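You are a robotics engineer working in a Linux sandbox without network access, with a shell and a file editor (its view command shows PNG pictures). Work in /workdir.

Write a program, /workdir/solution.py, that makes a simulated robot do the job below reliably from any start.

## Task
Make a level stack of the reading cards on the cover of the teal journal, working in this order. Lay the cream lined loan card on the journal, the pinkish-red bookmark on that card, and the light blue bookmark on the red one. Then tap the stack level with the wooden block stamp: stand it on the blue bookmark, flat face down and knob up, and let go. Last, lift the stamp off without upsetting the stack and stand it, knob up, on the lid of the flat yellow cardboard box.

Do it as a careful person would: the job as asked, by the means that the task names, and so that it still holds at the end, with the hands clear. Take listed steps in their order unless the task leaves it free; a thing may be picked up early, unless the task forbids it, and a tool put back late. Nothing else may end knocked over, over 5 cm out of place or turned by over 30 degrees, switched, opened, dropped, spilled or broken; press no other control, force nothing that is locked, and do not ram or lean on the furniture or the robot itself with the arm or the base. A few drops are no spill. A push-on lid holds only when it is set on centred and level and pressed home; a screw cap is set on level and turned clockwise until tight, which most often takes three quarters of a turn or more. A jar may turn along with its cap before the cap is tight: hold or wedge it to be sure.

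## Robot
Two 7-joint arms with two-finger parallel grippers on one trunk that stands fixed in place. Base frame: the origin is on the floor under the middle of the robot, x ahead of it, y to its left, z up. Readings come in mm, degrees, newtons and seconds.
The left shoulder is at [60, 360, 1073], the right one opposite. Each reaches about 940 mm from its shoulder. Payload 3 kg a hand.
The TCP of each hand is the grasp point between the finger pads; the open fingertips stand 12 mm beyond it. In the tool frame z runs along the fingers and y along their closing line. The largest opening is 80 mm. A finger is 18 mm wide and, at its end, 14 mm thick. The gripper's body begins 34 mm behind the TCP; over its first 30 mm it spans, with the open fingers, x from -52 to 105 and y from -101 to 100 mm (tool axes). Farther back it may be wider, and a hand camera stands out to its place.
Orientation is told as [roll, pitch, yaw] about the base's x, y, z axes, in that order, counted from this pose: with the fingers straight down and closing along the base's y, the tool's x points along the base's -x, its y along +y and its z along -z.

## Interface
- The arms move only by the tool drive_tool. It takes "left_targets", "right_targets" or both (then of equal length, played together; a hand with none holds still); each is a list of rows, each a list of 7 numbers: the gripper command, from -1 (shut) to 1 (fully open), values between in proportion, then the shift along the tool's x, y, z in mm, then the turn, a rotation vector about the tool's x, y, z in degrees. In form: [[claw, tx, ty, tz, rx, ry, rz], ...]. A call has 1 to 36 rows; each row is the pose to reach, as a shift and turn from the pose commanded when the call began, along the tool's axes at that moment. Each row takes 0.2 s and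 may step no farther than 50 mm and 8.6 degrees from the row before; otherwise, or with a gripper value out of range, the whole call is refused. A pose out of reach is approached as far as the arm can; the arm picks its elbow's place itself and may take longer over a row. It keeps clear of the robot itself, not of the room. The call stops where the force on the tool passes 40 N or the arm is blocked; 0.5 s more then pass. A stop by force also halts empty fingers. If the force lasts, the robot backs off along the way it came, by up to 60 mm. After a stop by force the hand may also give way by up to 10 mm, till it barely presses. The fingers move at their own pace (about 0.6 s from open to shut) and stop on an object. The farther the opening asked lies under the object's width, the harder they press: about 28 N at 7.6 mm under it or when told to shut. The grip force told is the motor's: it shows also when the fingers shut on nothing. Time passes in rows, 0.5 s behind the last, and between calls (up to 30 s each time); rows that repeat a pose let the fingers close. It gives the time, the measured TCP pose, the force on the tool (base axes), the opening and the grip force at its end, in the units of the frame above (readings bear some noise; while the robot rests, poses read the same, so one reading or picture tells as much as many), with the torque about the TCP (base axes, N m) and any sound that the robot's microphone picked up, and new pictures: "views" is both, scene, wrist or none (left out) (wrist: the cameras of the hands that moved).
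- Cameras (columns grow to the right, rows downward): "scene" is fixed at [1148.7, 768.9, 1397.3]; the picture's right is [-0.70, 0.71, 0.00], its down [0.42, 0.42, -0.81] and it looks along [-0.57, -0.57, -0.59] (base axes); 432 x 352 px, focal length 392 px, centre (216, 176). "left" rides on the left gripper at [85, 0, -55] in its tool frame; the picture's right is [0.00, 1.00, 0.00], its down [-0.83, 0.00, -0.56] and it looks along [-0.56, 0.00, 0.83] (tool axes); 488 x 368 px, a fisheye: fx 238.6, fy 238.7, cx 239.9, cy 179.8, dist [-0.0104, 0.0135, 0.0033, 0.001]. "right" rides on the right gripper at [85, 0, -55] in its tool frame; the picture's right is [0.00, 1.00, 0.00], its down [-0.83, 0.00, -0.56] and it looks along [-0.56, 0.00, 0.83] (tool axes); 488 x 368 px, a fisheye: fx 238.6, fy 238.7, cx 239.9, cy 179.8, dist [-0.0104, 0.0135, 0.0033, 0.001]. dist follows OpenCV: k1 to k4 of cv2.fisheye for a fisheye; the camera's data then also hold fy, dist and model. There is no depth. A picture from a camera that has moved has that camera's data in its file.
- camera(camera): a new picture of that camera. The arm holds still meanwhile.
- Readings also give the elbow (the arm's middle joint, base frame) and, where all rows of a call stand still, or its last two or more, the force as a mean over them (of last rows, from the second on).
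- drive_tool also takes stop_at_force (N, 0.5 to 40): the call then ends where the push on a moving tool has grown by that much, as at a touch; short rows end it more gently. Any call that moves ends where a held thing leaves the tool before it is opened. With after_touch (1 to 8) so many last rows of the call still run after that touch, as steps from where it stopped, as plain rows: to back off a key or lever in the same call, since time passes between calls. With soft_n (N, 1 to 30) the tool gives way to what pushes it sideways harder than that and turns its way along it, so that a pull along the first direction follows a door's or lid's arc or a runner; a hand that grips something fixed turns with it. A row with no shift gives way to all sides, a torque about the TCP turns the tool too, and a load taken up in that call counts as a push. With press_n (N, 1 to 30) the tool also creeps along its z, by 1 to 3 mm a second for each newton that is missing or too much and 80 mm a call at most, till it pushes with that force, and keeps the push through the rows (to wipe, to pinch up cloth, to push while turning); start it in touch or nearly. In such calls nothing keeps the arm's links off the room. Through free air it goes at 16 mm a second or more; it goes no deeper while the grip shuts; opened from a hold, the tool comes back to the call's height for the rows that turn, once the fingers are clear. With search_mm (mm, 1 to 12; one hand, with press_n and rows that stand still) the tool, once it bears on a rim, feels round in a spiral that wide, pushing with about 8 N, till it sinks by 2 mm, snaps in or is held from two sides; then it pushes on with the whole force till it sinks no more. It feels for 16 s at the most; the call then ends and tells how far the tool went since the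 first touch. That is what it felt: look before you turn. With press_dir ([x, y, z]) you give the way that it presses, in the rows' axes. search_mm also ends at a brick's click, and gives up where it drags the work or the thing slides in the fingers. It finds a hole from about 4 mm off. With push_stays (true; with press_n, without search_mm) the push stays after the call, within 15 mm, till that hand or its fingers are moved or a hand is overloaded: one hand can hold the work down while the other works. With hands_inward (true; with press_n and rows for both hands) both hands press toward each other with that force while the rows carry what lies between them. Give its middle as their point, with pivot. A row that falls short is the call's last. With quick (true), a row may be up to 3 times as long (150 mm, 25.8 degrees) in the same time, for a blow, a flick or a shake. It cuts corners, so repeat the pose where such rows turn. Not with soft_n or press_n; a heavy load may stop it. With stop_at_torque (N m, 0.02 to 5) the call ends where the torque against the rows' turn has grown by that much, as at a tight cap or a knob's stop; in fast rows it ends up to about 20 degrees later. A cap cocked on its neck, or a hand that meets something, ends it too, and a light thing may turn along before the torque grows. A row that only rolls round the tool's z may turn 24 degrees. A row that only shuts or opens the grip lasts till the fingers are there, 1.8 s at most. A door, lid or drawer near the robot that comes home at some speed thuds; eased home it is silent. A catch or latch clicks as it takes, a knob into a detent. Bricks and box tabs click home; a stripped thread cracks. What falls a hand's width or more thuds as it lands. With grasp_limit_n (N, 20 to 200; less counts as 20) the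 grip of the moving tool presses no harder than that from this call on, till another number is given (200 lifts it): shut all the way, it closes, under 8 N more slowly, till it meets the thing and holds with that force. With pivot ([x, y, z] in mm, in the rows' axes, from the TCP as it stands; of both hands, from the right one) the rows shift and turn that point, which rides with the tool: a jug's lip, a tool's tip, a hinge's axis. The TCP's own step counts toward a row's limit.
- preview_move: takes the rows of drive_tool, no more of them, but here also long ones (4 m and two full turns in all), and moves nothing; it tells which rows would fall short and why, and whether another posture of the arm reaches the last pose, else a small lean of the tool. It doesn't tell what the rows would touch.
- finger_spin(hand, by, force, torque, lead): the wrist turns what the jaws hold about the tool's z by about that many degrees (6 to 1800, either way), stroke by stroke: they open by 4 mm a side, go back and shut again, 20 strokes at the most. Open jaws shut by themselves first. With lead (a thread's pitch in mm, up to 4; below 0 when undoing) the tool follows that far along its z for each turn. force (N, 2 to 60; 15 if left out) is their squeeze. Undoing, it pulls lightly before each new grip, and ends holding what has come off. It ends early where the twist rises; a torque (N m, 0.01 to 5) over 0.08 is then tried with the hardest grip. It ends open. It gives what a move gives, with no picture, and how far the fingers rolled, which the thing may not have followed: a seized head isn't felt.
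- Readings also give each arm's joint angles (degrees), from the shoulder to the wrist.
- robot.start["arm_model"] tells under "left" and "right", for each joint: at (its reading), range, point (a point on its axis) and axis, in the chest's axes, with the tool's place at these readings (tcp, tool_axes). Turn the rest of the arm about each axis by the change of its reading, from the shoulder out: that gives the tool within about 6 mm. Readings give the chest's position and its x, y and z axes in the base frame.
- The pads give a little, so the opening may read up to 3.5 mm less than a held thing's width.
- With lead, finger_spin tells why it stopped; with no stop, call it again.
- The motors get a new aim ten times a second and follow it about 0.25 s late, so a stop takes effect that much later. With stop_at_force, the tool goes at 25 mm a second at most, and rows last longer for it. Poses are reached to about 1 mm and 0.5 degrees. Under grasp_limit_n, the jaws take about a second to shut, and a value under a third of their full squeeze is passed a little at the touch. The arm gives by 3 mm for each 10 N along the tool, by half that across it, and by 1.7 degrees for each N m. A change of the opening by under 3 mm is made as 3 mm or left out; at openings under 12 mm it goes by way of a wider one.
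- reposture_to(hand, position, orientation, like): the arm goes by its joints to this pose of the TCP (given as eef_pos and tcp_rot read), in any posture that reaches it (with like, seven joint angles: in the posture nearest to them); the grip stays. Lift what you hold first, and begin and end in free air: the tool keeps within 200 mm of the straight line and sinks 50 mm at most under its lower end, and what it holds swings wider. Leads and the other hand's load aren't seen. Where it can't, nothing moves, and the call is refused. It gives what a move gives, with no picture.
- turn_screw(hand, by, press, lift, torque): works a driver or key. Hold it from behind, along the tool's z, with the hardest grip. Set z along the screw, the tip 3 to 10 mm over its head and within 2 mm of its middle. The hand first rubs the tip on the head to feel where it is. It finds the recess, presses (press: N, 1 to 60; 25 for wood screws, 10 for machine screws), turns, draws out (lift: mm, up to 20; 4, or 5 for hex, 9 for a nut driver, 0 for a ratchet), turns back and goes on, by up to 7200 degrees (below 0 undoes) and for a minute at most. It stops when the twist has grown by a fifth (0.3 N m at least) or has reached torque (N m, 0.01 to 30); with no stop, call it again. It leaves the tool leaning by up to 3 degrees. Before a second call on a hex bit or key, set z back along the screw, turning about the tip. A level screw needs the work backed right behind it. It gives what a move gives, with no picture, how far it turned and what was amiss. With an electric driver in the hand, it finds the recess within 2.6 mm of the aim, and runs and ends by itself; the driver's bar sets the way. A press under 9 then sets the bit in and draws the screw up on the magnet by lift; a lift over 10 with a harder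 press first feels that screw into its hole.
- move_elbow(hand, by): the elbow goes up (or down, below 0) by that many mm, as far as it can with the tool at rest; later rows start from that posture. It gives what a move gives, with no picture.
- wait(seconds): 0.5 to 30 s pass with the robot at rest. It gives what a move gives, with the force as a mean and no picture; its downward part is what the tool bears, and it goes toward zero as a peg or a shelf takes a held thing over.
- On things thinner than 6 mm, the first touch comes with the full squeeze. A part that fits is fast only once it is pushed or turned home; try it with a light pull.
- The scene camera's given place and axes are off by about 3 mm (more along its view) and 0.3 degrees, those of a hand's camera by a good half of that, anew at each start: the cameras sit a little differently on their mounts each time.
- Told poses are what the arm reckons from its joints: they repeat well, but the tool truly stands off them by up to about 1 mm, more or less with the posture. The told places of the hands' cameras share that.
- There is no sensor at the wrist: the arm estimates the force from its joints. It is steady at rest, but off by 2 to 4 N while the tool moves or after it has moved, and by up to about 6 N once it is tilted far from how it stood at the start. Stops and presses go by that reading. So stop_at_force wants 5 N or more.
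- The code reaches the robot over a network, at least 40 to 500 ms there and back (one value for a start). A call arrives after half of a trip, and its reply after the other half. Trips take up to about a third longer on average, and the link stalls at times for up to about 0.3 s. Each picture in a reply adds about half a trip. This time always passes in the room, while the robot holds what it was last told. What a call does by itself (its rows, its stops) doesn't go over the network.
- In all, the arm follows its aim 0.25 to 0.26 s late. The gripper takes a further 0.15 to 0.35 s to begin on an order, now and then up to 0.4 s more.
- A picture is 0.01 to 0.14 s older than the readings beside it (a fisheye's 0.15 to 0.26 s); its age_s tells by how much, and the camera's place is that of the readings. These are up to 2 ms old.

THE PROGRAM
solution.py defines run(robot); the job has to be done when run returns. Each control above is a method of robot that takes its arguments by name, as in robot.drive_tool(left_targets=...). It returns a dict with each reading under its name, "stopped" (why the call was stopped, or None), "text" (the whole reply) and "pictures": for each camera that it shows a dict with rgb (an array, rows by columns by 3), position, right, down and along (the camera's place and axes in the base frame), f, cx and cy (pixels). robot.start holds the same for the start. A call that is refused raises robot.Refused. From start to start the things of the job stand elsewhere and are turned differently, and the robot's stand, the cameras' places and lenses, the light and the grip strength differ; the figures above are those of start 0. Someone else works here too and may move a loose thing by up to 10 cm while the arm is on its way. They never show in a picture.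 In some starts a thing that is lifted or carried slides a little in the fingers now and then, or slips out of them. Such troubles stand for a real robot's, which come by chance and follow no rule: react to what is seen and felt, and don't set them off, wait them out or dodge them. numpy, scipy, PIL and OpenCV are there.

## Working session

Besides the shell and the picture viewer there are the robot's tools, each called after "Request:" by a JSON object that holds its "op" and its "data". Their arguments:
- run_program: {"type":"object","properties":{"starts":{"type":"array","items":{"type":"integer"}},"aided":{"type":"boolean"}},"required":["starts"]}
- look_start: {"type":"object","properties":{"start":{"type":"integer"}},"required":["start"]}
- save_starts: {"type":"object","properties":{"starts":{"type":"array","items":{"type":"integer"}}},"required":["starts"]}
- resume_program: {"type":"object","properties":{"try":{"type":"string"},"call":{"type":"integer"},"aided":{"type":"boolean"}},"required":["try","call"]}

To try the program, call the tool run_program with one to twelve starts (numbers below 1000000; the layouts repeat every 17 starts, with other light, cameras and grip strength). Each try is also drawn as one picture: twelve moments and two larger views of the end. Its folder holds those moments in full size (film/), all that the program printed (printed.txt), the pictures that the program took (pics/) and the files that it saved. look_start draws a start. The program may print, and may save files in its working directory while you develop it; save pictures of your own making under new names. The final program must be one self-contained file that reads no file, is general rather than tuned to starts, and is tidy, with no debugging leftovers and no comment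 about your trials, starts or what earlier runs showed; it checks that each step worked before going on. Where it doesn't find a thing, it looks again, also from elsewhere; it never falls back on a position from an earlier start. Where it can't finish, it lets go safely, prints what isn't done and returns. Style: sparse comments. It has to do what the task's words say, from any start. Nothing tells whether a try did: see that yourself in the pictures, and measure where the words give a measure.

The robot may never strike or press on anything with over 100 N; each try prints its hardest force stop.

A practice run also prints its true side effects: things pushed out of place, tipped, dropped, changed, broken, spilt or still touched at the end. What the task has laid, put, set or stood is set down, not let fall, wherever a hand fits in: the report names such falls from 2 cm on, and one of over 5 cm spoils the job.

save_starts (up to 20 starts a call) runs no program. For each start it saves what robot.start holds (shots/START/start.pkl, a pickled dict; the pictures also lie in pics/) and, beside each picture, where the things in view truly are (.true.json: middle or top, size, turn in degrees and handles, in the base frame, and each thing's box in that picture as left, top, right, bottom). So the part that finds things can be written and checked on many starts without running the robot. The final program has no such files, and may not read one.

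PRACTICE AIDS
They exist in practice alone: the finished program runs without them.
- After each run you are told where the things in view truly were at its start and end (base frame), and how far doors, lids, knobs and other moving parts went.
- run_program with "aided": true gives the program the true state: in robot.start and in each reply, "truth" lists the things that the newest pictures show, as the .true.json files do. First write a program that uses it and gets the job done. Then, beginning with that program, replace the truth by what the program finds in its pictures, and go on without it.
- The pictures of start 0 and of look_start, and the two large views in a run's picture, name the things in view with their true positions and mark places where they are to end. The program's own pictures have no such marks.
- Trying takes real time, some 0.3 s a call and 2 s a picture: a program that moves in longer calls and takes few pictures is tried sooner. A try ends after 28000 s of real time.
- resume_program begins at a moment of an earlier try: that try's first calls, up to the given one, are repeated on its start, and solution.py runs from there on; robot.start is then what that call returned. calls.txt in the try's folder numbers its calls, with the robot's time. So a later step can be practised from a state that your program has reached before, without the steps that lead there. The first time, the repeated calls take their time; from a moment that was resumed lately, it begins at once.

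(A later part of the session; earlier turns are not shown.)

```bash
cd /workdir && wc -l src/*.py && cat dev/build.sh
```

```text
  115 src/a_base.py
  354 src/b_vision.py
  217 src/c_arm.py
  276 src/d_plan.py
  381 src/e_job.py
 1343 total
#!/bin/bash
cd /workdir
if [ "$1" = final ]; then cat src/*.py | grep -v '#DBG$' > solution.py; else cat src/*.py dev/debug.py > solution.py; fi
python3 -m py_compile solution.py && wc -l solution.py; rm -rf __pycache__
```

```bash
cd /workdir && cat src/e_job.py
```

```text
# ---------------------------------------------------------------- the job

STEPS = (('card', 'journal', 'lay the loan card on the journal'),
         ('red', 'card', 'lay the red bookmark on the card'),
         ('blue', 'red', 'lay the blue bookmark on the red one'),
         ('stamp', 'blue', 'tap the stack with the stamp'),
         ('stamp', 'box', 'stand the stamp on the box'))
SURVEY = np.array([(520, 200, 1090), (690, 140, 1050), (690, 340, 1050), (640, 540, 1050)], float)
WHOLE_DESK = (440, 1020, -720, 720)


def needed(value, complaint):
    if value is None:
        raise Setback(complaint)
    return value


class Job:
    def __init__(self, robot):
        self.robot = robot
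        self.arms = [Arm(robot, side) for side in ('left', 'right')]
        self.desk, self.active = None, None
        self.done = self.corrections = self.surveys = 0

    # ------------------------------------------------------------ getting about

    def travel(self, arm, *goals):
        if self.active not in (arm, None):
            self.park(self.active)
        self.active = arm
        keys, loose = needed(self.desk.plan_route(arm, goals), f'the {arm.side} arm has no way to go')
        if loose > 0:
            arm.move(*keys, step=20 if arm.held else 35, rest=1)
        elif not arm.creep(*keys, force=8):
            raise Setback(f'the {arm.side} arm met something')

    def withdraw(self, arm):
        """Up and back to where the arm is free to change its posture."""
        self.travel(arm, *[np.array([x, (arm.pose[1] + arm.home[1]) / 2, 1010, *arm.pose[3:]]) for x in (410, 470)])

    def park(self, arm):
        if abs(arm.joints[4]) > 70:
            self.withdraw(arm)
        elif not arm.is_at(arm.home):
            self.travel(arm, arm.home)
        arm.relax(arm.home)
        self.active = None

    # ------------------------------------------------------------ looking

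    def survey(self):
        """Look over the whole desk with both hands, each time from somewhat different places."""
        aside = np.array([-35, 45, 10]) * (self.surveys % 3)
        views = [] if self.surveys else [arm.view(self.robot.start['pictures'][arm.side]) for arm in self.arms]
        self.surveys += 1
        for arm in self.arms:
            for at in SURVEY + aside:
                arm.move(np.array([*at * (1, arm.mirror, 1), 0, 0, 0]), step=45, rest=1)
                views.append(arm.look())
            arm.move(arm.home, step=45)
            arm.relax(arm.home)
        overview = View(self.robot.camera(camera='scene')['pictures']['scene'])
        dbg_survey(views, overview)  #DBG
        if self.desk is None:
            try:
                self.chart(desk_level(views), views, overview)
                level = self.feel_desk()
            except Setback:
                self.desk = None
                raise
            self.chart(level, views, overview)
        else:
            self.take_stock(views, overview)

    def chart(self, level, views, overview):
        self.desk = Desk(level, needed(find_edge(views, level), 'the edge of the desk was not found'))
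        self.take_stock(views, overview)

    def take_stock(self, views, overview):
        desk = self.desk
        missing = [name for name in ('box', 'journal', 'stamp', 'blue', 'red', 'card')
                   if not desk.buried(name) and not desk.recognise(name, views, WHOLE_DESK)]
        desk.clutter = Clutter(views + [overview], desk.level, (desk.edge, desk.heading), desk.things.values())
        if missing:
            raise Setback(f'not found: {", ".join(missing)}')

    def feel_desk(self):
        desk = self.desk
        near = desk.things['card'].at
        arm = min(self.arms, key=lambda arm: norm(arm.shoulder - near))
        spot = needed(next(iter(desk.free_spots('stamp', [arm], near)), None), 'the desk has no clear place')[0]
        pose = raised(np.array([*spot.at, 0, 0, 0]), TIP)
        self.travel(arm, raised(pose, 50))
        arm.open(20)
        height = arm.touch(pose, 15)
        arm.move(raised(pose, HOVER))
        return desk.level + needed(height, 'the desk was not felt') - .3

    def locate(self, arm, *names):
        """Find these things near where they were: from here, else from higher up and from the sides."""
        origin, views = arm.pose, []
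        for shift in ((0, 0, 0), (-30, 0, 80), (-50, 110, 130), (-50, -110, 130)):
            if any(shift):
                route = self.desk.plan_route(arm, [shifted(origin, shift)])
                if route is None:
                    continue
                self.travel(arm, route[0][-1])
            views.append(arm.look())
            names = [name for name in names
                     if not self.desk.recognise(name, views[-1:], square(self.desk.things[name].at, 130))]
            if not names:
                break
        if len(views) > 1:
            self.travel(arm, origin)
        if names:
            raise Setback(f'not found: {", ".join(names)}')
        return views[0]

    def approach(self, name, planner):
        """Hover over the thing as the planner wants, and look, until it is where the plan took it to be."""
        for looks in range(5):
            plan, before = needed(planner(), f'there is no way to handle the {name}'), self.desk.things[name]
            dbg('plan', name, plan.arm.side, round(plan.cost, 1), plan.grip.round(), plan.opening, plan.goal.at.round(), round(plan.goal.yaw))  #DBG
            hover = backed(plan.arm.unwound(before.place(plan.grip)), HOVER)
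            if not plan.arm.is_at(hover):
                self.travel(plan.arm, hover)
            elif looks:
                return plan
            plan.arm.open(plan.opening)
            self.locate(plan.arm, name)
            if self.desk.things[name].agrees(before, 3 + 2 * looks):
                return plan
        raise Setback(f'the {name} does not keep still')

    # ------------------------------------------------------------ handling

    def shove(self, name, goals):
        plan = self.approach(name, lambda: self.desk.plan_shove(self.arms, name, goals))
        arm, thing = plan.arm, self.desk.things[name]
        path = arm.onward([thing.toward(plan.goal, share).place(plan.grip) for share in np.linspace(0, 1, 5)])
        arm.open(plan.opening)
        arm.move(backed(path[0], HOVER - 15))
        height = needed(arm.touch(path[0]), f'the {name} was not felt')
        if height > 12:
            raise Setback(f'something is in the way over the {name}')
        force = 12 if plan.opening == WIDE else 6
        arm.move(arm.pose, rest=2, press_n=force)
        arm.move(*raised(path[1:], height), step=5, turn=3.5, rest=1, press_n=force)
        arm.move(raised(arm.pose, 15), backed(path[-1], HOVER), step=15, rest=1)
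        self.desk.things[name] = thing.toward(plan.goal, 1)
        self.locate(arm, *[other.name for other in self.desk.beneath(thing)[:1]], name)

    def pick(self, arm, thing, grip):
        pose = arm.onward(thing.place(grip))
        arm.move(backed(pose, HOVER - 15))
        if thing.name == 'stamp':
            if not arm.creep(pose):
                raise Setback('the fingers met something beside the stamp')
        else:
            height = arm.touch(pose)
            if height is not None and height > 2.2:
                raise Setback(f'the fingers met something beside the {thing.name}')
            floor = pose[2] + 1 if thing.at[2] > self.desk.level + 1 or height is None else -np.inf
            arm.move(raised(arm.pose, max(.3, floor - arm.pose[2])))
        arm.take(thing, grip)
        arm.move(raised(arm.pose, CARRY + 5), step=8)

    def grip_now(self, arm, view):
        """The grip on a held bookmark as the picture shows it."""
        grip = arm.grip
        if arm.held == 'stamp':
            return grip
        seen = find_flat([arm.view(view.picture)], arm.held, square(arm.pose, 70), arm.pose[2] - grip[2])
        if seen is None:
            return grip
        seen.yaw = arm.pose[3] - grip[3] + wrap(seen.yaw - arm.pose[3] + grip[3])
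        along, across, _ = seen.local(arm.pose[:3])
        dbg('in hand', round(along, 1), round(across, 1), round(arm.pose[3] - seen.yaw, 1), 'was', grip.round(1))  #DBG
        return np.array([along, *grip[1:]]) if abs(across) < 8 and abs(along) < 70 else grip

    def put(self, arm, goals, *base):
        """Set the held thing down at one of the goals, which move with the named base thing."""
        name = arm.held
        for looks in range(6):
            plan = needed(self.desk.plan_put(arm, arm.grip[None], 0, goals(), 2 * looks),
                          f'there is no way to set the {name} down')
            pose = arm.unwound(plan.goal.place(arm.grip))
            if looks and arm.is_at(raised(pose, CARRY)):
                break
            self.travel(arm, raised(pose, CARRY))
            arm.grip = self.grip_now(arm, self.locate(arm, *base))
        else:
            raise Setback(f'the place for the {name} does not keep still')
        arm.move(raised(pose, CARRY - 4))
        needed(arm.touch(pose), f'the {name} was not felt to arrive')
        arm.move(raised(arm.pose, .4))
        arm.open(plan.opening)
        self.desk.things[name] = plan.goal
        arm.move(backed(arm.pose, HOVER), step=12, rest=2)
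        self.locate(arm, *base, name)

    def carry(self, name, goals, *base):
        plan = self.approach(name, lambda: self.desk.plan_carry(self.arms, name, goals()))
        self.pick(plan.arm, self.desk.things[name], plan.grip)
        self.put(plan.arm, goals, *base)

    def bring(self, name, support):
        """One move that gets a bookmark or the stamp onto the support, or makes that possible."""
        desk = self.desk
        if desk.plan_carry(self.arms, name, desk.goals_on(name, support)):
            self.carry(name, lambda: desk.goals_on(name, support), 'box' if support == 'box' else 'journal')
            return
        finisher = min(self.arms, key=lambda arm: norm(arm.shoulder - desk.things[support].at))
        spots = desk.free_spots(name, [finisher], desk.things[name].at)
        aside = desk.free_spots('stamp', [finisher], desk.things['stamp'].at)
        if self.stamp_hinders(name, support) and desk.plan_carry(self.arms, 'stamp', aside):
            self.carry('stamp', lambda: aside)
        elif desk.plan_carry(self.arms, name, spots) or name == 'stamp':
            self.carry(name, lambda: spots)
        else:
            self.shove(name, spots)

    def stamp_hinders(self, name, support):
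        desk = self.desk

        def possible():
            return [desk.plan_carry(self.arms, name, [(desk.things[name], 0)]) is not None,
                    any(desk.plan_put(arm, *holding_grips(name), desk.goals_on(name, support)) for arm in self.arms)]
        if name == 'stamp':
            return False
        with_stamp, stamp = possible(), desk.things.pop('stamp')
        without = possible()
        desk.things['stamp'] = stamp
        return with_stamp != without

    # ------------------------------------------------------------ the card

    def bring_card(self):
        """One move that gets the card nearer to lying square on the journal."""
        desk = self.desk
        card, journal = desk.things['card'], desk.things['journal']
        if journal.covers(card.at):
            self.shove('card', [(Thing('card', journal.top, journal.yaw), 0)])
            return
        card = Thing('card', card.at, desk.heading + wrap(card.yaw - desk.heading))
        slants = [card.yaw] if abs(card.yaw - desk.heading) < 35 else []
        ready = [(card, -2)] if slants and norm(desk.jutting(card.at, card.yaw).at - card.at) < 5 else []
        places = [(desk.jutting(card.at + aside * unit(desk.heading + 90), yaw),
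                   abs(aside) / 80 + abs(yaw - desk.heading) / 30 + 2 * (yaw != card.yaw))
                  for aside in range(-280, 281, 40) for yaw in slants + [desk.heading + a for a in (-28, -14, 0, 14, 28)]]
        places = [(place, cost) for place, cost in places if desk.room(place.world(place.rim(20)[0]), 'card').min() > 15]
        plans = desk.plan_edge_grips(self.arms, ready + places, desk.goals_on('card', 'journal'))
        dbg('edge grips', [(round(p.cost, 1), p.goal.at[1].round(), round(p.goal.yaw)) for p in plans[:4]], plans and plans[0].grip.round())  #DBG
        if plans and plans[0].goal is card:
            self.lay_card(plans[0].arm, card, plans[0].grip)
            return
        # Turning takes the fingers wide apart, and so has to be done further in.
        goals = {id(plan.goal): (Thing('card', plan.goal.at + (plan.goal.yaw != card.yaw) * 65 * unit(desk.heading),
                                       plan.goal.yaw), plan.cost - plans[0].cost) for plan in plans[::-1]}
        self.shove('card', sorted(goals.values(), key=lambda goal: goal[1])[:6])

    def lay_card(self, arm, card, posture):
        take, lift, _ = map(card.place, card_keys(arm.mirror))
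        self.withdraw(arm)
        arm.open(30)
        arm.reposture(take[0], posture)
        arm.move(take[1], step=20, rest=1)
        if not arm.creep(take[2]):
            raise Setback('the fingers met something at the card')
        arm.take(card)
        arm.move(*lift[1:], step=10, turn=4)
        self.put_card(arm, lambda: self.desk.goals_on('card', 'journal'), 'journal')

    def put_card(self, arm, goals, *base):
        desk = self.desk
        for looks in range(6):
            costs, best = desk.plan_lay(arm, [arm.pose], [arm.joints], goals(), 2 * looks)
            dbg('lay', costs.round(1), best[0].at.round(), round(best[0].yaw))  #DBG
            if not np.isfinite(costs[0]):
                raise Setback('there is no way to lay the card down')
            hover, down, steep, back, out = best[0].place(card_keys(arm.mirror)[2])
            if looks and arm.is_at(hover):
                break
            self.travel(arm, hover)
            self.locate(arm, *base)
        else:
            raise Setback('the journal does not keep still')
        arm.move(hover, down, step=5, rest=1)
        for opening in (14, 30, 55, WIDE):
            arm.open(opening)
        desk.things['card'] = best[0]
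        arm.move(steep, back, step=3, turn=2)
        arm.move(out, step=15)
        self.withdraw(arm)
        arm.relax(np.array([450, arm.pose[1], 1010, 0, 0, 0]))
        self.inspect(*base, 'card')

    def inspect(self, *names):
        """Look at these things from close above the last one."""
        thing, plans = self.desk.things[names[-1]], []
        grips, extra = tip_grips((0,), thing.size[2], range(0, 360, 45), (-30, 0, 30))
        for arm in self.arms:
            costs = extra + self.desk.rate_grips(arm, thing, raised(grips, 10), WIDE)[0]
            plans.append(Plan(costs.min(), arm, grips[costs.argmin()], thing, WIDE))
        plan = needed(cheapest(plans), f'there is no way to look at the {thing.name}')
        self.travel(plan.arm, backed(plan.arm.unwound(thing.place(plan.grip)), HOVER))
        self.locate(plan.arm, *names)

    # ------------------------------------------------------------ the whole

    def advance(self):
        desk = self.desk
        top = min(self.done, 3)
        if top and not desk.rests_on(STACK[top], STACK[top - 1], 3):
            self.done, self.corrections = top - 1, 0
            return
        name, support, _ = STEPS[self.done]
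        if desk.rests_on(name, support, min(1 + .6 * self.corrections, 2.5)):
            if support == 'box':
                self.inspect('journal', 'blue')
            if desk.rests_on(STACK[top], STACK[top - 1], 3) or not top:
                self.done, self.corrections = self.done + 1, 0
                dbg('DONE', self.done)  #DBG
            return
        self.corrections += desk.things[support].covers(desk.things[name].at)
        if name == 'card':
            self.bring_card()
        else:
            self.bring(name, support)

    def let_go(self, arm):
        """Set down whatever the hand holds, open it and lift it clear."""
        if arm.held:
            spots = self.desk.free_spots(arm.held, [arm], arm.pose[:3])
            with suppress(Setback):
                if arm.held == 'card':
                    self.put_card(arm, lambda: spots)
                else:
                    self.put(arm, lambda: spots)
        if arm.held:
            arm.creep(raised(arm.pose, -400))
        arm.open(max(arm.opening, 60))
        arm.move(backed(arm.pose, 50), step=10)
        arm.move(raised(arm.pose, 40), step=10)

    def recover(self):
        arm = self.active
        if arm and self.desk:
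            self.desk.mishaps.append(arm.pose)
            self.let_go(arm)
            self.park(arm)

    def work(self):
        setbacks, lost = 0, True
        for _ in range(60):
            try:
                if lost:
                    self.recover()
                    if setbacks > 6:
                        break
                    self.survey()
                    lost = False
                if self.done == len(STEPS):
                    break
                self.advance()
            except (Setback, self.robot.Refused) as trouble:
                print('Setback:', trouble)
                setbacks, lost = setbacks + 1, True
        with suppress(Setback, self.robot.Refused):
            if self.active and self.active.held:
                self.let_go(self.active)
            if self.active:
                self.park(self.active)
        for *_, step in STEPS[self.done:]:
            print('Not done:', step)


def run(robot):
    Job(robot).work()
```

```bash
cd /workdir && cat src/a_base.py src/c_arm.py
```

```text
"""Stack the loan card and two bookmarks on the journal, tap them with the stamp, stand the stamp on the box."""
from contextlib import suppress
from copy import deepcopy
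from dataclasses import dataclass
from functools import cached_property
from itertools import product

import cv2
import numpy as np
from scipy import ndimage
from scipy.spatial.transform import Rotation

# Lengths are in mm and angles in degrees. Sizes: length, width, height.
SIZE = {'journal': (150, 112, 17.5), 'card': (127, 76, 0.8), 'red': (140, 36, 3), 'blue': (140, 36, 3),
        'box': (100, 75, 22), 'stamp': (56, 28, 73)}
BLOCK_HEIGHT, KNOB_HEIGHT, KNOB_RADIUS, NECK_RADIUS = 21, 60, 13, 7
HELD_GAP = {'card': (.3, 3), 'red': (31, 39), 'blue': (31, 39), 'stamp': (17, 29)}
TIP, FINGER, WIDE = 12, 14, 80
BAD = 10  # the cost at which a move counts as impossible
UP = np.array([0., 0., 1.])
TOOL_DOWN = np.diag([-1., 1., -1.])


class Setback(Exception):
    """A step did not work out; it may be tried again after a fresh look."""


def unit(angle):
    a = np.radians(angle)
    return np.stack([np.cos(a), np.sin(a), np.zeros_like(a)], -1)


def bearing(v):
    return np.degrees(np.arctan2(v[..., 1], v[..., 0]))


def wrap(angle, period=180):
    return (angle + period / 2) % period - period / 2


def norm(v):
    return np.linalg.norm(v, axis=-1)


def ramp(x, zero, one):
    return np.clip((x - zero) / (one - zero), 0, 1)


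def corners(*spans):
    return np.array(list(product(*spans)), float)


@dataclass
class Thing:
    """A thing lying level: `at` is the middle of its underside, `yaw` the way of its long side."""
    name: str
    at: np.ndarray
    yaw: float

    @property
    def size(self):
        return np.array(SIZE[self.name], float)

    @property
    def axes(self):
        return np.array([unit(self.yaw), unit(self.yaw + 90), UP])

    @property
    def top(self):
        return self.at + self.size[2] * UP

    def world(self, local):
        return self.at + np.asarray(local) @ self.axes

    def local(self, points):
        return (points - self.at) @ self.axes.T

    def place(self, poses):
        """Tool poses given in the thing's own axes, in the base frame."""
        poses = np.asarray(poses, float)
        return np.concatenate([self.world(poses[..., :3]), poses[..., 3:] + (self.yaw, 0, 0)], -1)

    def rim(self, step):
        """Points round the underside's edge and their outward normals, in the thing's own axes."""
        half = self.size[:2] / 2
        points, normals = [], []
        for axis, sign in product((0, 1), (-1, 1)):
            count = max(3, int(2 * half[1 - axis] / step))
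            side = np.zeros((count, 3))
            side[:, axis] = sign * half[axis]
            side[:, 1 - axis] = np.linspace(-1, 1, count) * (half[1 - axis] - 3)
            points.append(side)
            normals.append(np.tile(sign * np.eye(3)[axis], (count, 1)))
        return np.vstack(points), np.vstack(normals)

    def distance(self, points):
        local = self.local(points)
        half = self.size / 2
        if self.name == 'stamp':
            half[2] = BLOCK_HEIGHT / 2
        out = np.abs(local - half[2] * UP) - half
        gap = norm(np.maximum(out, 0)) + np.minimum(out.max(-1), 0)
        if self.name == 'stamp':
            gap = np.minimum(gap, norm(local - np.clip(local[..., 2:], 0, KNOB_HEIGHT) * UP) - KNOB_RADIUS)
        return gap

    def covers(self, point):
        return (abs(self.local(point)[:2]) < self.size[:2] / 2).all()

    def agrees(self, other, tolerance):
        return max(norm(self.at - other.at), abs(wrap(self.yaw - other.yaw))) < tolerance

    def toward(self, goal, share):
        return Thing(self.name, self.at + share * (goal.at - self.at), self.yaw + share * wrap(goal.yaw - self.yaw))



# ---------------------------------------------------------------- moving

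def frames(poses):
    """Tool axes of poses (x, y, z, yaw, pitch, roll): turned by yaw from straight down, then with the
    fingers swung forward by pitch and to the left by roll."""
    yaw, pitch, roll = np.reshape(poses, (-1, 6)).T[3:]
    spin = Rotation.from_rotvec(np.outer(yaw, UP), degrees=True)
    swing = Rotation.from_rotvec(np.column_stack([roll, -pitch, 0 * yaw]), degrees=True)
    return ((spin * swing).as_matrix() @ TOOL_DOWN).reshape(*np.shape(poses)[:-1], 3, 3)


def tool_points(poses, points):
    return poses[..., None, :3] + points @ np.swapaxes(frames(poses), -1, -2)


def shifted(poses, by):
    return poses + np.asarray(by) @ np.eye(3, 6)


def raised(poses, by):
    return shifted(poses, by * UP)


def backed(poses, by):
    return shifted(poses, -by * frames(poses)[..., 2])


def filled(keys, count):
    """Paths through key poses (..., key, 6), with `count` poses on each leg."""
    keys = np.asarray(keys)
    legs = np.linspace(keys[..., :-1, :], keys[..., 1:, :], count, endpoint=False, axis=-2)
    return np.concatenate([legs.reshape(*keys.shape[:-2], -1, 6), keys[..., -1:, :]], -2)


def penalty(room, enough, scale=BAD):
    """Zero with enough room, `scale` with none."""
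    return scale * np.maximum(1 - room / enough, 0) ** 2


class Arm:
    def __init__(self, robot, side):
        self.robot, self.side = robot, side
        self.mirror = 1 if side == 'left' else -1
        model = robot.start['arm_model'][side]
        chest, axes = np.array(robot.start['chest position']), np.array(robot.start['chest axes'])
        self.zero, (self.low, self.high) = np.array(model['at']), np.array(model['range']).T
        self.pivots, self.tcp = chest + np.array(model['point']) @ axes, chest + np.array(model['tcp']) @ axes
        self.axes = np.array(model['axis']) @ axes
        self.axes /= norm(self.axes)[:, None]
        self.tool = Rotation.from_matrix((np.array(model['tool_axes']) @ axes).T).as_matrix()
        self.shoulder = self.pivots[0]
        self.home = np.array([400, 450 * self.mirror, 1050, 0, 0, 0.])
        self.opening, self.held, self.grip, self.load = WIDE, None, None, np.zeros((0, 3))
        self.read(robot.start, 0)

    def read(self, reply, near_yaw):
        self.joints = np.array(reply[f'{self.side}_joint angles'], float)
        self.gap = reply[f'{self.side}_finger_gap']
        turn = Rotation.from_euler('xyz', reply[f'{self.side}_tcp_rot'], degrees=True)
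        yaw = 2 * np.degrees(np.arctan2(*turn.as_quat()[2:]))
        roll, pitch, _ = (Rotation.from_rotvec(-yaw * UP, degrees=True) * turn).as_rotvec(degrees=True)
        self.pose = np.array([*reply[f'{self.side}_eef_pos'], near_yaw + wrap(yaw - near_yaw, 360), -pitch, roll])

    def forward(self, joints):
        angles = np.radians(joints - self.zero)[..., None, None]
        cross = np.cross(np.eye(3), self.axes[:, None])
        turns = np.eye(3) + np.sin(angles) * cross + (1 - np.cos(angles)) * (cross @ cross)
        turn, shift, pivots, axes = np.tile(np.eye(3), (len(joints), 1, 1)), 0, [], []
        for i in range(7):
            pivots.append(turn @ self.pivots[i] + shift)
            axes.append(turn @ self.axes[i])
            turn = turn @ turns[:, i]
            shift = pivots[-1] - turn @ self.pivots[i]
        return turn @ self.tcp + shift, turn @ self.tool, np.stack(pivots, 1), np.stack(axes, 1)

    def solve(self, poses, joints, rounds):
        """Joint angles for the poses by least motion from the given ones, the miss, and the joints' places."""
        wanted = frames(poses)
        joints = np.broadcast_to(joints, (len(poses), 7))
        for left in range(rounds, -1, -1):
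            tcp, frame, pivots, axes = self.forward(joints)
            error = np.hstack([(poses[:, :3] - tcp) / 300,
                               Rotation.from_matrix(wanted @ np.swapaxes(frame, 1, 2)).as_rotvec()])
            miss = 300 * norm(error)
            if not left or miss.max() < .3:
                return joints, miss, pivots
            effect = np.concatenate([np.cross(axes, tcp[:, None] - pivots) / 300, axes], 2)
            damped = np.swapaxes(effect, 1, 2) @ effect + 4e-4 * np.eye(6)
            step = np.degrees(effect @ np.linalg.solve(damped, error[..., None]))[..., 0]
            joints = np.clip(joints + step / np.maximum(1, abs(step).max(1, keepdims=True) / 20), self.low, self.high)

    def trace(self, paths, joints):
        """Follow paths (path, step, 6): the joint angles, how awkward they are, and the joints' places."""
        steps = []
        for poses in np.swapaxes(paths, 0, 1):
            steps.append(self.solve(poses, joints, 5 if steps else 25))
            joints = steps[-1][0]
        joints, miss, pivots = (np.stack(part, 1) for part in zip(*steps))
        strain = (penalty(np.minimum(joints - self.low, self.high - joints).min(-1), 20)
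                  + penalty(joints[..., 3] - 27, 35, 6) + penalty(abs(joints[..., 5]), 14, 4)
                  + penalty(80 - abs(joints[..., 2]), 45, 5) + 2 * BAD * ramp(miss, 1, 4) + miss / 5)
        return joints, strain, pivots

    def usual_joints(self, poses):
        heading = bearing(poses[..., :3] - self.shoulder)
        joints = np.zeros((*heading.shape, 7)) + (0, 25, 0, 110, 0, 45, 0)
        joints[..., 0], joints[..., 6] = -self.mirror * heading, self.mirror * (poses[..., 3] - heading)
        return joints

    def unwound(self, poses):
        """The poses with their yaw brought into the wrist's range."""
        middle = bearing(poses[..., :3] - self.shoulder) + self.mirror * (self.low[6] + self.high[6]) / 2
        poses = np.array(poses)
        poses[..., 3] = middle + wrap(poses[..., 3] - middle, 360)
        return poses

    def onward(self, poses):
        """The poses of a path, turned by whole turns so that it starts near the present yaw."""
        poses = np.array(poses)
        poses[..., 3] -= 360 * round((poses.flat[3] - self.pose[3]) / 360)
        return poses

    def is_at(self, pose, mm=15, degrees=8):
        return norm(self.pose[:3] - pose[:3]) < mm and norm(self.pose[3:] - pose[3:]) < degrees

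    def drive(self, *keys, step=30., turn=6., rest=0, **options):
        """Move through the key poses. False if the robot stopped on the way."""
        poses = [self.pose]
        for key in keys:
            change = key - poses[-1]
            count = int(max(norm(change[:3]) / step, norm(change[3:]) / turn)) + 1
            poses += list(np.linspace(poses[-1], key, count + 1)[1:])
        poses = np.array(poses[1:] + poses[-1:] * rest)
        for part in np.array_split(poses, -(-len(poses) // 22)):
            frame = frames(self.pose)
            rows = np.column_stack([np.full(len(part), 2 * self.opening / WIDE - 1),
                                    (part[:, :3] - self.pose[:3]) @ frame,
                                    Rotation.from_matrix(frame.T @ frames(part)).as_rotvec(degrees=True)])
            if 'press_n' in options:
                options['press_dir'] = (-UP @ frame).tolist()
            yaw = (self.pose[3] + part[-1, 3]) / 2
            reply = self.robot.drive_tool(**{f'{self.side}_targets': rows.tolist()}, **options)
            self.read(reply, yaw)
            dbg_drive(self, part, options, reply)  #DBG
            if self.held and self.gap < HELD_GAP[self.held][0]:
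                name, self.held, self.load = self.held, None, np.zeros((0, 3))
                raise Setback(f'the {name} slipped from the fingers')
            if reply['stopped']:
                return False
            if not self.is_at(part[-1], 10, 6):
                raise Setback(f'the {self.side} arm fell short')
        return True

    def move(self, *keys, **options):
        if not self.drive(*keys, **options):
            raise Setback(f'the {self.side} arm met something')

    def creep(self, *keys, step=5., force=6, near=0.):
        """Move gently. A stop counts as a touch when it comes this near the end, or twice in one place."""
        for key in keys:
            while True:
                before = self.pose
                if self.drive(key, step=step, turn=3, stop_at_force=force):
                    break
                if norm(self.pose[:3] - key[:3]) < near or norm(self.pose - before) < 1.5:
                    return False
        return True

    def touch(self, pose, slack=6):
        """Go down until the tool bears on something. Gives the height of that over the pose, or None."""
        if (self.creep(raised(pose, slack))
                and self.creep(raised(pose, -slack), step=1.5, force=5, near=slack + 1.5)):
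            return None
        return self.pose[2] - pose[2]

    def open(self, opening):
        if opening > self.opening:
            self.held, self.load = None, np.zeros((0, 3))
        if opening != self.opening:
            self.opening = opening
            self.drive(self.pose, rest=4)

    def take(self, thing, grip=None):
        """Shut the fingers on the thing, which has to be between them."""
        self.open(0)
        least, most = HELD_GAP[thing.name]
        if not least <= self.gap <= most:
            raise Setback(f'the fingers missed the {thing.name}')
        self.held, self.grip = thing.name, grip
        height = BLOCK_HEIGHT if thing.name == 'stamp' else thing.size[2]
        rim = thing.world(thing.rim(18)[0])
        self.load = (np.vstack([rim, rim + height * UP]) - self.pose[:3]) @ frames(self.pose)

    def reposture(self, pose, joints):
        turn = Rotation.from_matrix(frames(pose) @ TOOL_DOWN).as_euler('xyz', degrees=True)
        reply = self.robot.reposture_to(hand=self.side, position=pose[:3].tolist(), orientation=turn.tolist(),
                                        like=np.clip(joints, self.low, self.high).tolist())
        self.read(reply, pose[3])
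        dbg(self.side, 'reposture', self.pose.round(1), self.joints.round(), 'like', joints.round(), reply['stopped'])  #DBG
        if reply['stopped']:
            raise Setback(f'the {self.side} arm met something')

    def relax(self, pose):
        """Take the usual posture at this pose in free air, unless the arm is near it already."""
        usual = self.solve(pose[None], self.usual_joints(pose), 30)[0][0]
        if abs(self.joints - usual).max() > 25:
            self.reposture(pose, usual)

    def look(self):
        picture = self.robot.camera(camera=self.side)['pictures'][self.side]
        dbg_picture(self, picture)  #DBG
        return self.view(picture, tool_points(self.pose, self.load) if self.held else None)

    def view(self, picture, load=None):
        return View(picture, (self.pose[:3], frames(self.pose), self.gap), load)
```

```bash
cd /workdir && cat src/d_plan.py
```

```text
# ---------------------------------------------------------------- planning

STACK = ('journal', 'card', 'red', 'blue')
BOTTOM_UP = ('box', *STACK, 'stamp')
BASES = {'card': ['journal'], 'red': ['journal'], 'blue': ['journal'], 'stamp': ['journal', 'box']}
HOVER, CARRY, OVERHANG = 70, 20, 40
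OPENING = {'red': 52, 'blue': 52, 'stamp': 60}
# Spheres (x, y, z, radius) round the gripper's body, its camera and the wrist, in the tool's axes.
BODY = np.array([(0, y, -54, 22) for y in range(-80, 81, 32)] + [(0, y, -80, 30) for y in range(-72, 73, 36)]
                + [(-36, 0, -52, 20), (-36, 0, -80, 20), (55, 0, -70, 14), (90, 0, -58, 22),
                   (0, 0, -130, 60), (0, 0, -190, 55), (0, 0, -245, 55)], float)


def finger_points(opening):
    return np.array([(x, side * (opening / 2 + y), z) for side in (-1, 1) for x in (-9, 0, 9)
                     for y, z in ((0, TIP), (FINGER, TIP), (FINGER, -5), (25, -22))], float)


def tip_grips(places, height, yaws, pitches):
    """Poses in a thing's axes with the lowest edge of the fingertips at this height, and what each costs."""
    grips = corners(places, (0,), (height,), yaws, pitches, (0,))
    costs = abs(grips[:, 0]) / 20 + abs(grips[:, 4]) / 5
    return shifted(backed(grips, TIP), np.outer(9 * abs(np.sin(np.radians(grips[:, 4]))), UP)), costs


def holding_grips(name):
    if name != 'stamp':
        return tip_grips((-40, -20, 0, 20, 40), 0, (0, 180), (-15, 0, 15))
    grips = corners((0,), (0,), (KNOB_HEIGHT,), range(0, 360, 15), (-50, -40, -30, -15, 0, 15, 30, 40, 50), (0,))
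    return grips, abs(grips[:, 4]) / 20


def card_grip(side, slope, lift):
    """The pose in the card's axes that holds its near end, sloping down to a far end this much lifted."""
    length, angle = SIZE['card'][0], np.radians(slope)
    at = np.array([length / 2, 0, lift]) + (length - TIP) * np.array([-np.cos(angle), 0, np.sin(angle)])
    return np.array([*at, 90 * side, 0, side * (slope - 90)])


def card_keys(side):
    """Key poses in the card's axes: to take it at the desk's edge, to raise it, and to lay it down."""
    grip, steep = card_grip(side, 0, .9), card_grip(side, 45, 0)
    take = [shifted(steep, (-70, 0, 120)), backed(grip, 38), grip]
    lift = [grip, card_grip(side, 16, 3), card_grip(side, 32, 5), card_grip(side, 32, SIZE['journal'][2] + CARRY)]
    lower_tip = tool_points(steep, np.array([[0, side * (WIDE / 2 + FINGER), TIP]]))[0]
    steep = shifted(steep, (2 - SIZE['card'][0] / 2, 0, 3) - lower_tip)
    lay = [card_grip(side, 32, CARRY), card_grip(side, 32, 1.5), steep, shifted(steep, (-25, 0, 0)),
           shifted(steep, (-35, 0, 70))]
    return np.array(take), np.array(lift), shifted(np.array(lay), (-4, 0, 0))


@dataclass
class Plan:
    cost: float
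    arm: Arm
    grip: np.ndarray
    goal: Thing
    opening: float


def cheapest(plans):
    return min((plan for plan in plans if np.isfinite(plan.cost)), key=lambda plan: plan.cost, default=None)


class Desk:
    """What is known of the desk and the things on it, and what moves among them cost."""

    def __init__(self, level, edge):
        self.level, (self.edge, self.heading) = level, edge
        self.things, self.clutter, self.mishaps = {}, None, []

    def inside(self, points):
        return (points - self.edge) @ unit(self.heading)

    def room(self, points, *skipped):
        return np.min([thing.distance(points) for name, thing in self.things.items() if name not in skipped], 0)

    def beneath(self, thing):
        lower = [self.things[name] for name in BOTTOM_UP[:BOTTOM_UP.index(thing.name)] if name in self.things]
        return [other for other in lower if other.covers(thing.at) and thing.name != 'journal']

    def buried(self, name):
        thing = self.things.get(name)
        return (name in STACK[1:] and thing and thing.at[2] > self.level + 8
                and any(lower is thing for upper in self.things.values() for lower in self.beneath(upper)))

    def recognise(self, name, views, window):
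        """Look for the thing in the window and on what it may lie on. What lies on the journal moves with it."""
        def find(window, level):
            on_desk = level < self.level + 8
            if name == 'stamp':
                return find_stamp(views, window, level)
            partly_hidden = name == 'card' and not on_desk and 'journal' in self.things
            return find_flat(spine_side(views, self.things['journal']) if partly_hidden else views, name, window, level)
        known = self.things.get(name)
        if name != 'stamp' and 'stamp' in self.things:
            stamp = self.things['stamp']
            outline = np.vstack([corners((-.5, .5), (-.5, .5), (0, .3)), corners((-.2, .2), (-.4, .4), (1,))])
            views = [view.without(stamp.world(outline * stamp.size)) for view in views]
        places = [(window, self.level)] + [(square(self.things[base].at, 80), self.things[base].top[2])
                                           for base in BASES.get(name, ()) if base in self.things]
        if known and known.at[2] > self.level + 1:
            places.insert(0, (square(known.at, 50), known.at[2]))
        thing = next(filter(None, (find(*place) for place in places)), None)
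        if thing is None:
            return False
        level = max([self.level] + [other.top[2] for other in self.beneath(thing)])
        if abs(level - thing.at[2]) > 2:
            thing = find(square(thing.at, 50), level) or thing
        thing.at[2] = level
        if known and name == 'stamp' and norm(thing.at - known.at) < 13:
            # A low view tells little about how far off it stands.
            sight = views[-1].eye - thing.top
            thing.at = known.toward(thing, (sight[2] / norm(sight)) ** 2).at
        if known:
            thing.yaw = known.yaw + wrap(thing.yaw - known.yaw)
        for rider in self.things.values():
            if name == 'journal' and known and rider.at[2] > known.top[2] - 1 and known.covers(rider.at):
                rider.at, rider.yaw = thing.world(known.local(rider.at)), rider.yaw + thing.yaw - known.yaw
        self.things[name] = thing
        return True

    def rests_on(self, name, support, slack):
        thing, below = self.things[name], self.things[support]
        along, across, rise = abs(below.local(thing.at) - below.size[2] * UP)
        if support == 'box':
            along, across = along / 1.5, across / 2
        askew = 0 if name == 'stamp' else abs(wrap(thing.yaw - below.yaw))
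        return rise < 1 and max(along / 10, across / 6, askew / 6) < slack

    def rate(self, arm, paths, joints, opening, name=None, supports=(), limit=BAD):
        """For each path: its cost, its least room toward unknown things and the joint angles at its end.
        The named thing is left out, and the fingers and their load may touch the supports."""
        joints, strain, pivots = arm.trace(paths, joints)
        tips = tool_points(paths, np.vstack([finger_points(opening), arm.load]))
        forearm = np.linspace(pivots[..., 4, :], pivots[..., 3, :], 4, axis=-2)
        body = np.concatenate([tool_points(paths, BODY[:, :3]), forearm], -2)
        radii = np.append(BODY[:, 3], [68] * 4)
        from_desk = np.maximum(-self.inside(body), body[..., 2] - self.level)
        room = np.minimum((np.minimum(self.room(body, name), from_desk) - radii).min(-1),
                          self.room(tips, name, *supports).min(-1))
        loose = np.minimum((self.clutter.distance(body) - radii).min(-1), self.clutter.distance(tips).min(-1))
        hard = strain + penalty(room - 2, 15)
        costs = hard + 3 * np.log1p(penalty(loose, 25, 2))
        return np.where(hard.max(1) < limit, costs.max(1) + costs.mean(1), np.inf), loose.min(1), joints[:, -1]

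    def distrust(self, poses):
        """A cost for poses like those in which something went wrong."""
        return sum(6 * np.exp(-(norm(poses[..., :3] - pose[:3]) / 60) ** 2 - (norm(poses[..., 3:] - pose[3:]) / 40) ** 2)
                   for pose in self.mishaps)

    def rate_grips(self, arm, thing, grips, opening):
        poses = arm.unwound(thing.place(grips))
        paths = filled(np.stack([backed(poses, HOVER), poses], 1), 2)
        supports = [other.name for other in self.beneath(thing)]
        costs = self.rate(arm, paths, arm.usual_joints(poses), opening, thing.name, supports)[0]
        return costs + self.distrust(poses) + norm(poses - arm.pose) / 150, poses

    def plan_put(self, arm, grips, costs, goals, inertia=0):
        plans = []
        for goal, extra in goals:
            total, poses = self.rate_grips(arm, goal, grips, OPENING[goal.name])
            total += costs + extra + inertia * ramp(norm(poses - arm.pose), 25, 40)
            plans.append(Plan(total.min(), arm, grips[total.argmin()], goal, OPENING[goal.name]))
        return cheapest(plans)

    def plan_carry(self, arms, name, goals):
        grips, extra = holding_grips(name)
        plans = []
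        for arm in arms:
            costs = extra + self.rate_grips(arm, self.things[name], grips, OPENING[name])[0]
            usable = np.isfinite(costs)
            if usable.any():
                plans.append(self.plan_put(arm, grips[usable], costs[usable], goals))
        return cheapest(filter(None, plans))

    def plan_shove(self, arms, name, goals):
        """Fingertips press on the flat thing and drag it; only wide ones can turn it."""
        thing, plans = self.things[name], []
        supports = [other.name for other in self.beneath(thing)]
        for goal, extra in goals:
            stations = [thing.toward(goal, share) for share in np.linspace(0, 1, 7)]
            rims = np.array([station.world(thing.rim(10)[0] + UP / 2) for station in stations])
            for room, scale in ((self.room(rims, name, *supports), BAD), (self.clutter.distance(rims), 4)):
                extra += penalty(room[1:].min() + max(0, 10 - room[0].min()), 20, scale)
            for arm, opening in product(arms if extra < 2 * BAD else (), (WIDE, 20)):
                places, yaws = ((0,), (90, 270)) if opening == WIDE else ((-25, 0, 25), (0, 90, 180, 270))
                grips, costs = tip_grips(places, thing.size[2], yaws, (-35, -20, 0, 20, 35))
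                paths = np.stack([station.place(grips) for station in stations], 1)
                paths += arm.unwound(paths[:, :1]) - paths[:, :1]
                on_desk = self.inside(tool_points(paths, finger_points(opening)[1::4])).min((1, 2)) > 8
                paths = np.concatenate([backed(paths[:, :1], HOVER), paths], 1)
                costs += self.rate(arm, paths, arm.usual_joints(paths[:, 0]), opening, name, supports)[0]
                costs += np.where(on_desk, extra, np.inf) + self.distrust(paths[:, 1])
                costs += norm(paths[:, 0] - arm.pose) / 150 + (opening < WIDE) * abs(wrap(goal.yaw - thing.yaw))
                plans.append(Plan(costs.min(), arm, grips[costs.argmin()], goal, opening))
        return cheapest(plans)

    def plan_lay(self, arm, leads, joints, goals, inertia=0):
        """For each run of lead poses and its first posture: the cost of laying the card after it, and where."""
        places = [Thing('card', goal.at, self.heading + wrap(goal.yaw - self.heading, 360)) for goal, _ in goals]
        lay = card_keys(arm.mirror)[2]
        paths = filled([np.vstack([lead, place.place(lay)]) for lead, place in product(leads, places)], 4)
        costs = self.rate(arm, paths, np.repeat(joints, len(places), 0), WIDE, 'card', ['journal'])[0]
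        costs += inertia * (abs(paths[:, -1, 3] - paths[:, 0, 3]) > 15)
        costs = costs.reshape(len(leads), -1) + [extra for _, extra in goals]
        return costs.min(1), [places[i] for i in costs.argmin(1)]

    def plan_edge_grips(self, arms, cards, goals, count=12):
        """Ways to take the card where it juts over the edge and lay it. Their grip is the posture to come in with."""
        plans = []
        for arm in arms:
            take, lift, _ = card_keys(arm.mirror)
            tries = [(card, extra, (0, 45, elbow, 148, wrist, 100, -90))
                     for card, extra in cards for elbow in (-25, -5, 15) for wrist in (-140, 140)]
            paths = filled([card.place(take[::-1]) for card, _, _ in tries], 5)
            joints = arm.solve(paths[:, 0], np.array([seed for *_, seed in tries], float), 40)[0]
            costs, _, entries = self.rate(arm, paths, joints, 30, 'card')
            costs += self.distrust(paths[:, 0])
            order = np.argsort(costs + [extra for _, extra, _ in tries])
            few = [i for sign in (-1, 1) for i in order[np.isfinite(costs[order]) & (joints[order, 4] * sign > 0)][:count]]
            if few:
                costs[few] += self.plan_lay(arm, [tries[i][0].place(lift) for i in few], joints[few], goals)[0]
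                plans += [Plan(costs[i] + tries[i][1], arm, entries[i], tries[i][0], 30) for i in few]
        return sorted((plan for plan in plans if np.isfinite(plan.cost)), key=lambda plan: plan.cost)

    def jutting(self, at, yaw):
        """The card moved square to the edge until it juts out by OVERHANG."""
        depth = (SIZE['card'][0] / 2 - OVERHANG) * np.cos(np.radians(yaw - self.heading))
        return Thing('card', at + (depth - self.inside(at)) * unit(self.heading), yaw)

    def plan_route(self, arm, goals):
        """Key poses of the best way to one of the goals and its room toward unknown things, or None."""
        start = arm.pose
        detours = product((0, 30, 70, 130, 210), (False, True), ((0, 0), (-70, 0), (-170, 0), (-60, 110), (-60, -110)),
                          (0, .5, 1))
        for options, good in (([(0, False, (0, 0), .5)], 2), (list(detours), np.inf)):
            routes = []
            for goal, (rise, level, aside, turned) in product(goals, options):
                first, last = raised(start, rise), raised(goal, rise)
                if level:
                    first[2] = last[2] = max(first[2], last[2])
                middle = shifted((first + last) / 2, (*aside, 0))
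                middle[3:] = first[3:] + turned * (last[3:] - first[3:])
                routes.append([start, first, middle, last, goal])
            routes = np.array(routes)
            costs, loose, _ = self.rate(arm, filled(routes, 7), arm.joints, arm.opening, arm.held, limit=1.5 * BAD)
            if costs.min() < good:
                costs += norm(np.diff(routes, axis=1)).sum(1) / 200 + bool(arm.held) * routes[..., 2].max(1) / 40
                dbg('route', len(routes), routes[costs.argmin()][1:4, :4].round().tolist(), costs.min().round(1), loose[costs.argmin()].round())  #DBG
                return routes[costs.argmin()][1:], loose[costs.argmin()]
        return None

    def goals_on(self, name, support):
        """Ways for the thing to lie on the middle of the support, each with a cost for lying askew."""
        below = self.things[support]
        turns = range(0, 360, 180 if name in ('red', 'blue') else 30)
        return [(Thing(name, below.top, below.yaw + turn), (support != 'box') * abs(wrap(turn)) / 10) for turn in turns]

    def free_spots(self, name, arms, near, count=8):
        """Clear places on the desk for the thing, near a point and in easy reach of the arms, each with a cost."""
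        thing = self.things[name]
        spots = [Thing(name, self.edge + depth * unit(self.heading) + along * unit(self.heading + 90), yaw)
                 for depth, along in product(range(60, 241, 30), range(-540, 541, 30))
                 for yaw in (thing.yaw, self.heading, self.heading + 90)]
        rims = np.array([spot.world(thing.rim(20)[0] + UP) for spot in spots])
        places = np.array([spot.at for spot in spots])
        room = np.minimum(self.room(rims, name), self.clutter.distance(rims)).min(1)
        costs = (penalty(room, 100 if name == 'stamp' else 50) + penalty(self.inside(rims).min(1), 25)
                 + norm(places - near) / 150 + np.where(room > 15, 0, np.inf))
        for arm in arms:
            costs += penalty(780 - norm((places - arm.shoulder)[:, :2]), 80)
        return [(Thing(name, spots[i].at, spots[i].yaw + turn), costs[i]) for i in np.argsort(costs)[:count]
                if np.isfinite(costs[i]) for turn in (0, 180)]
```

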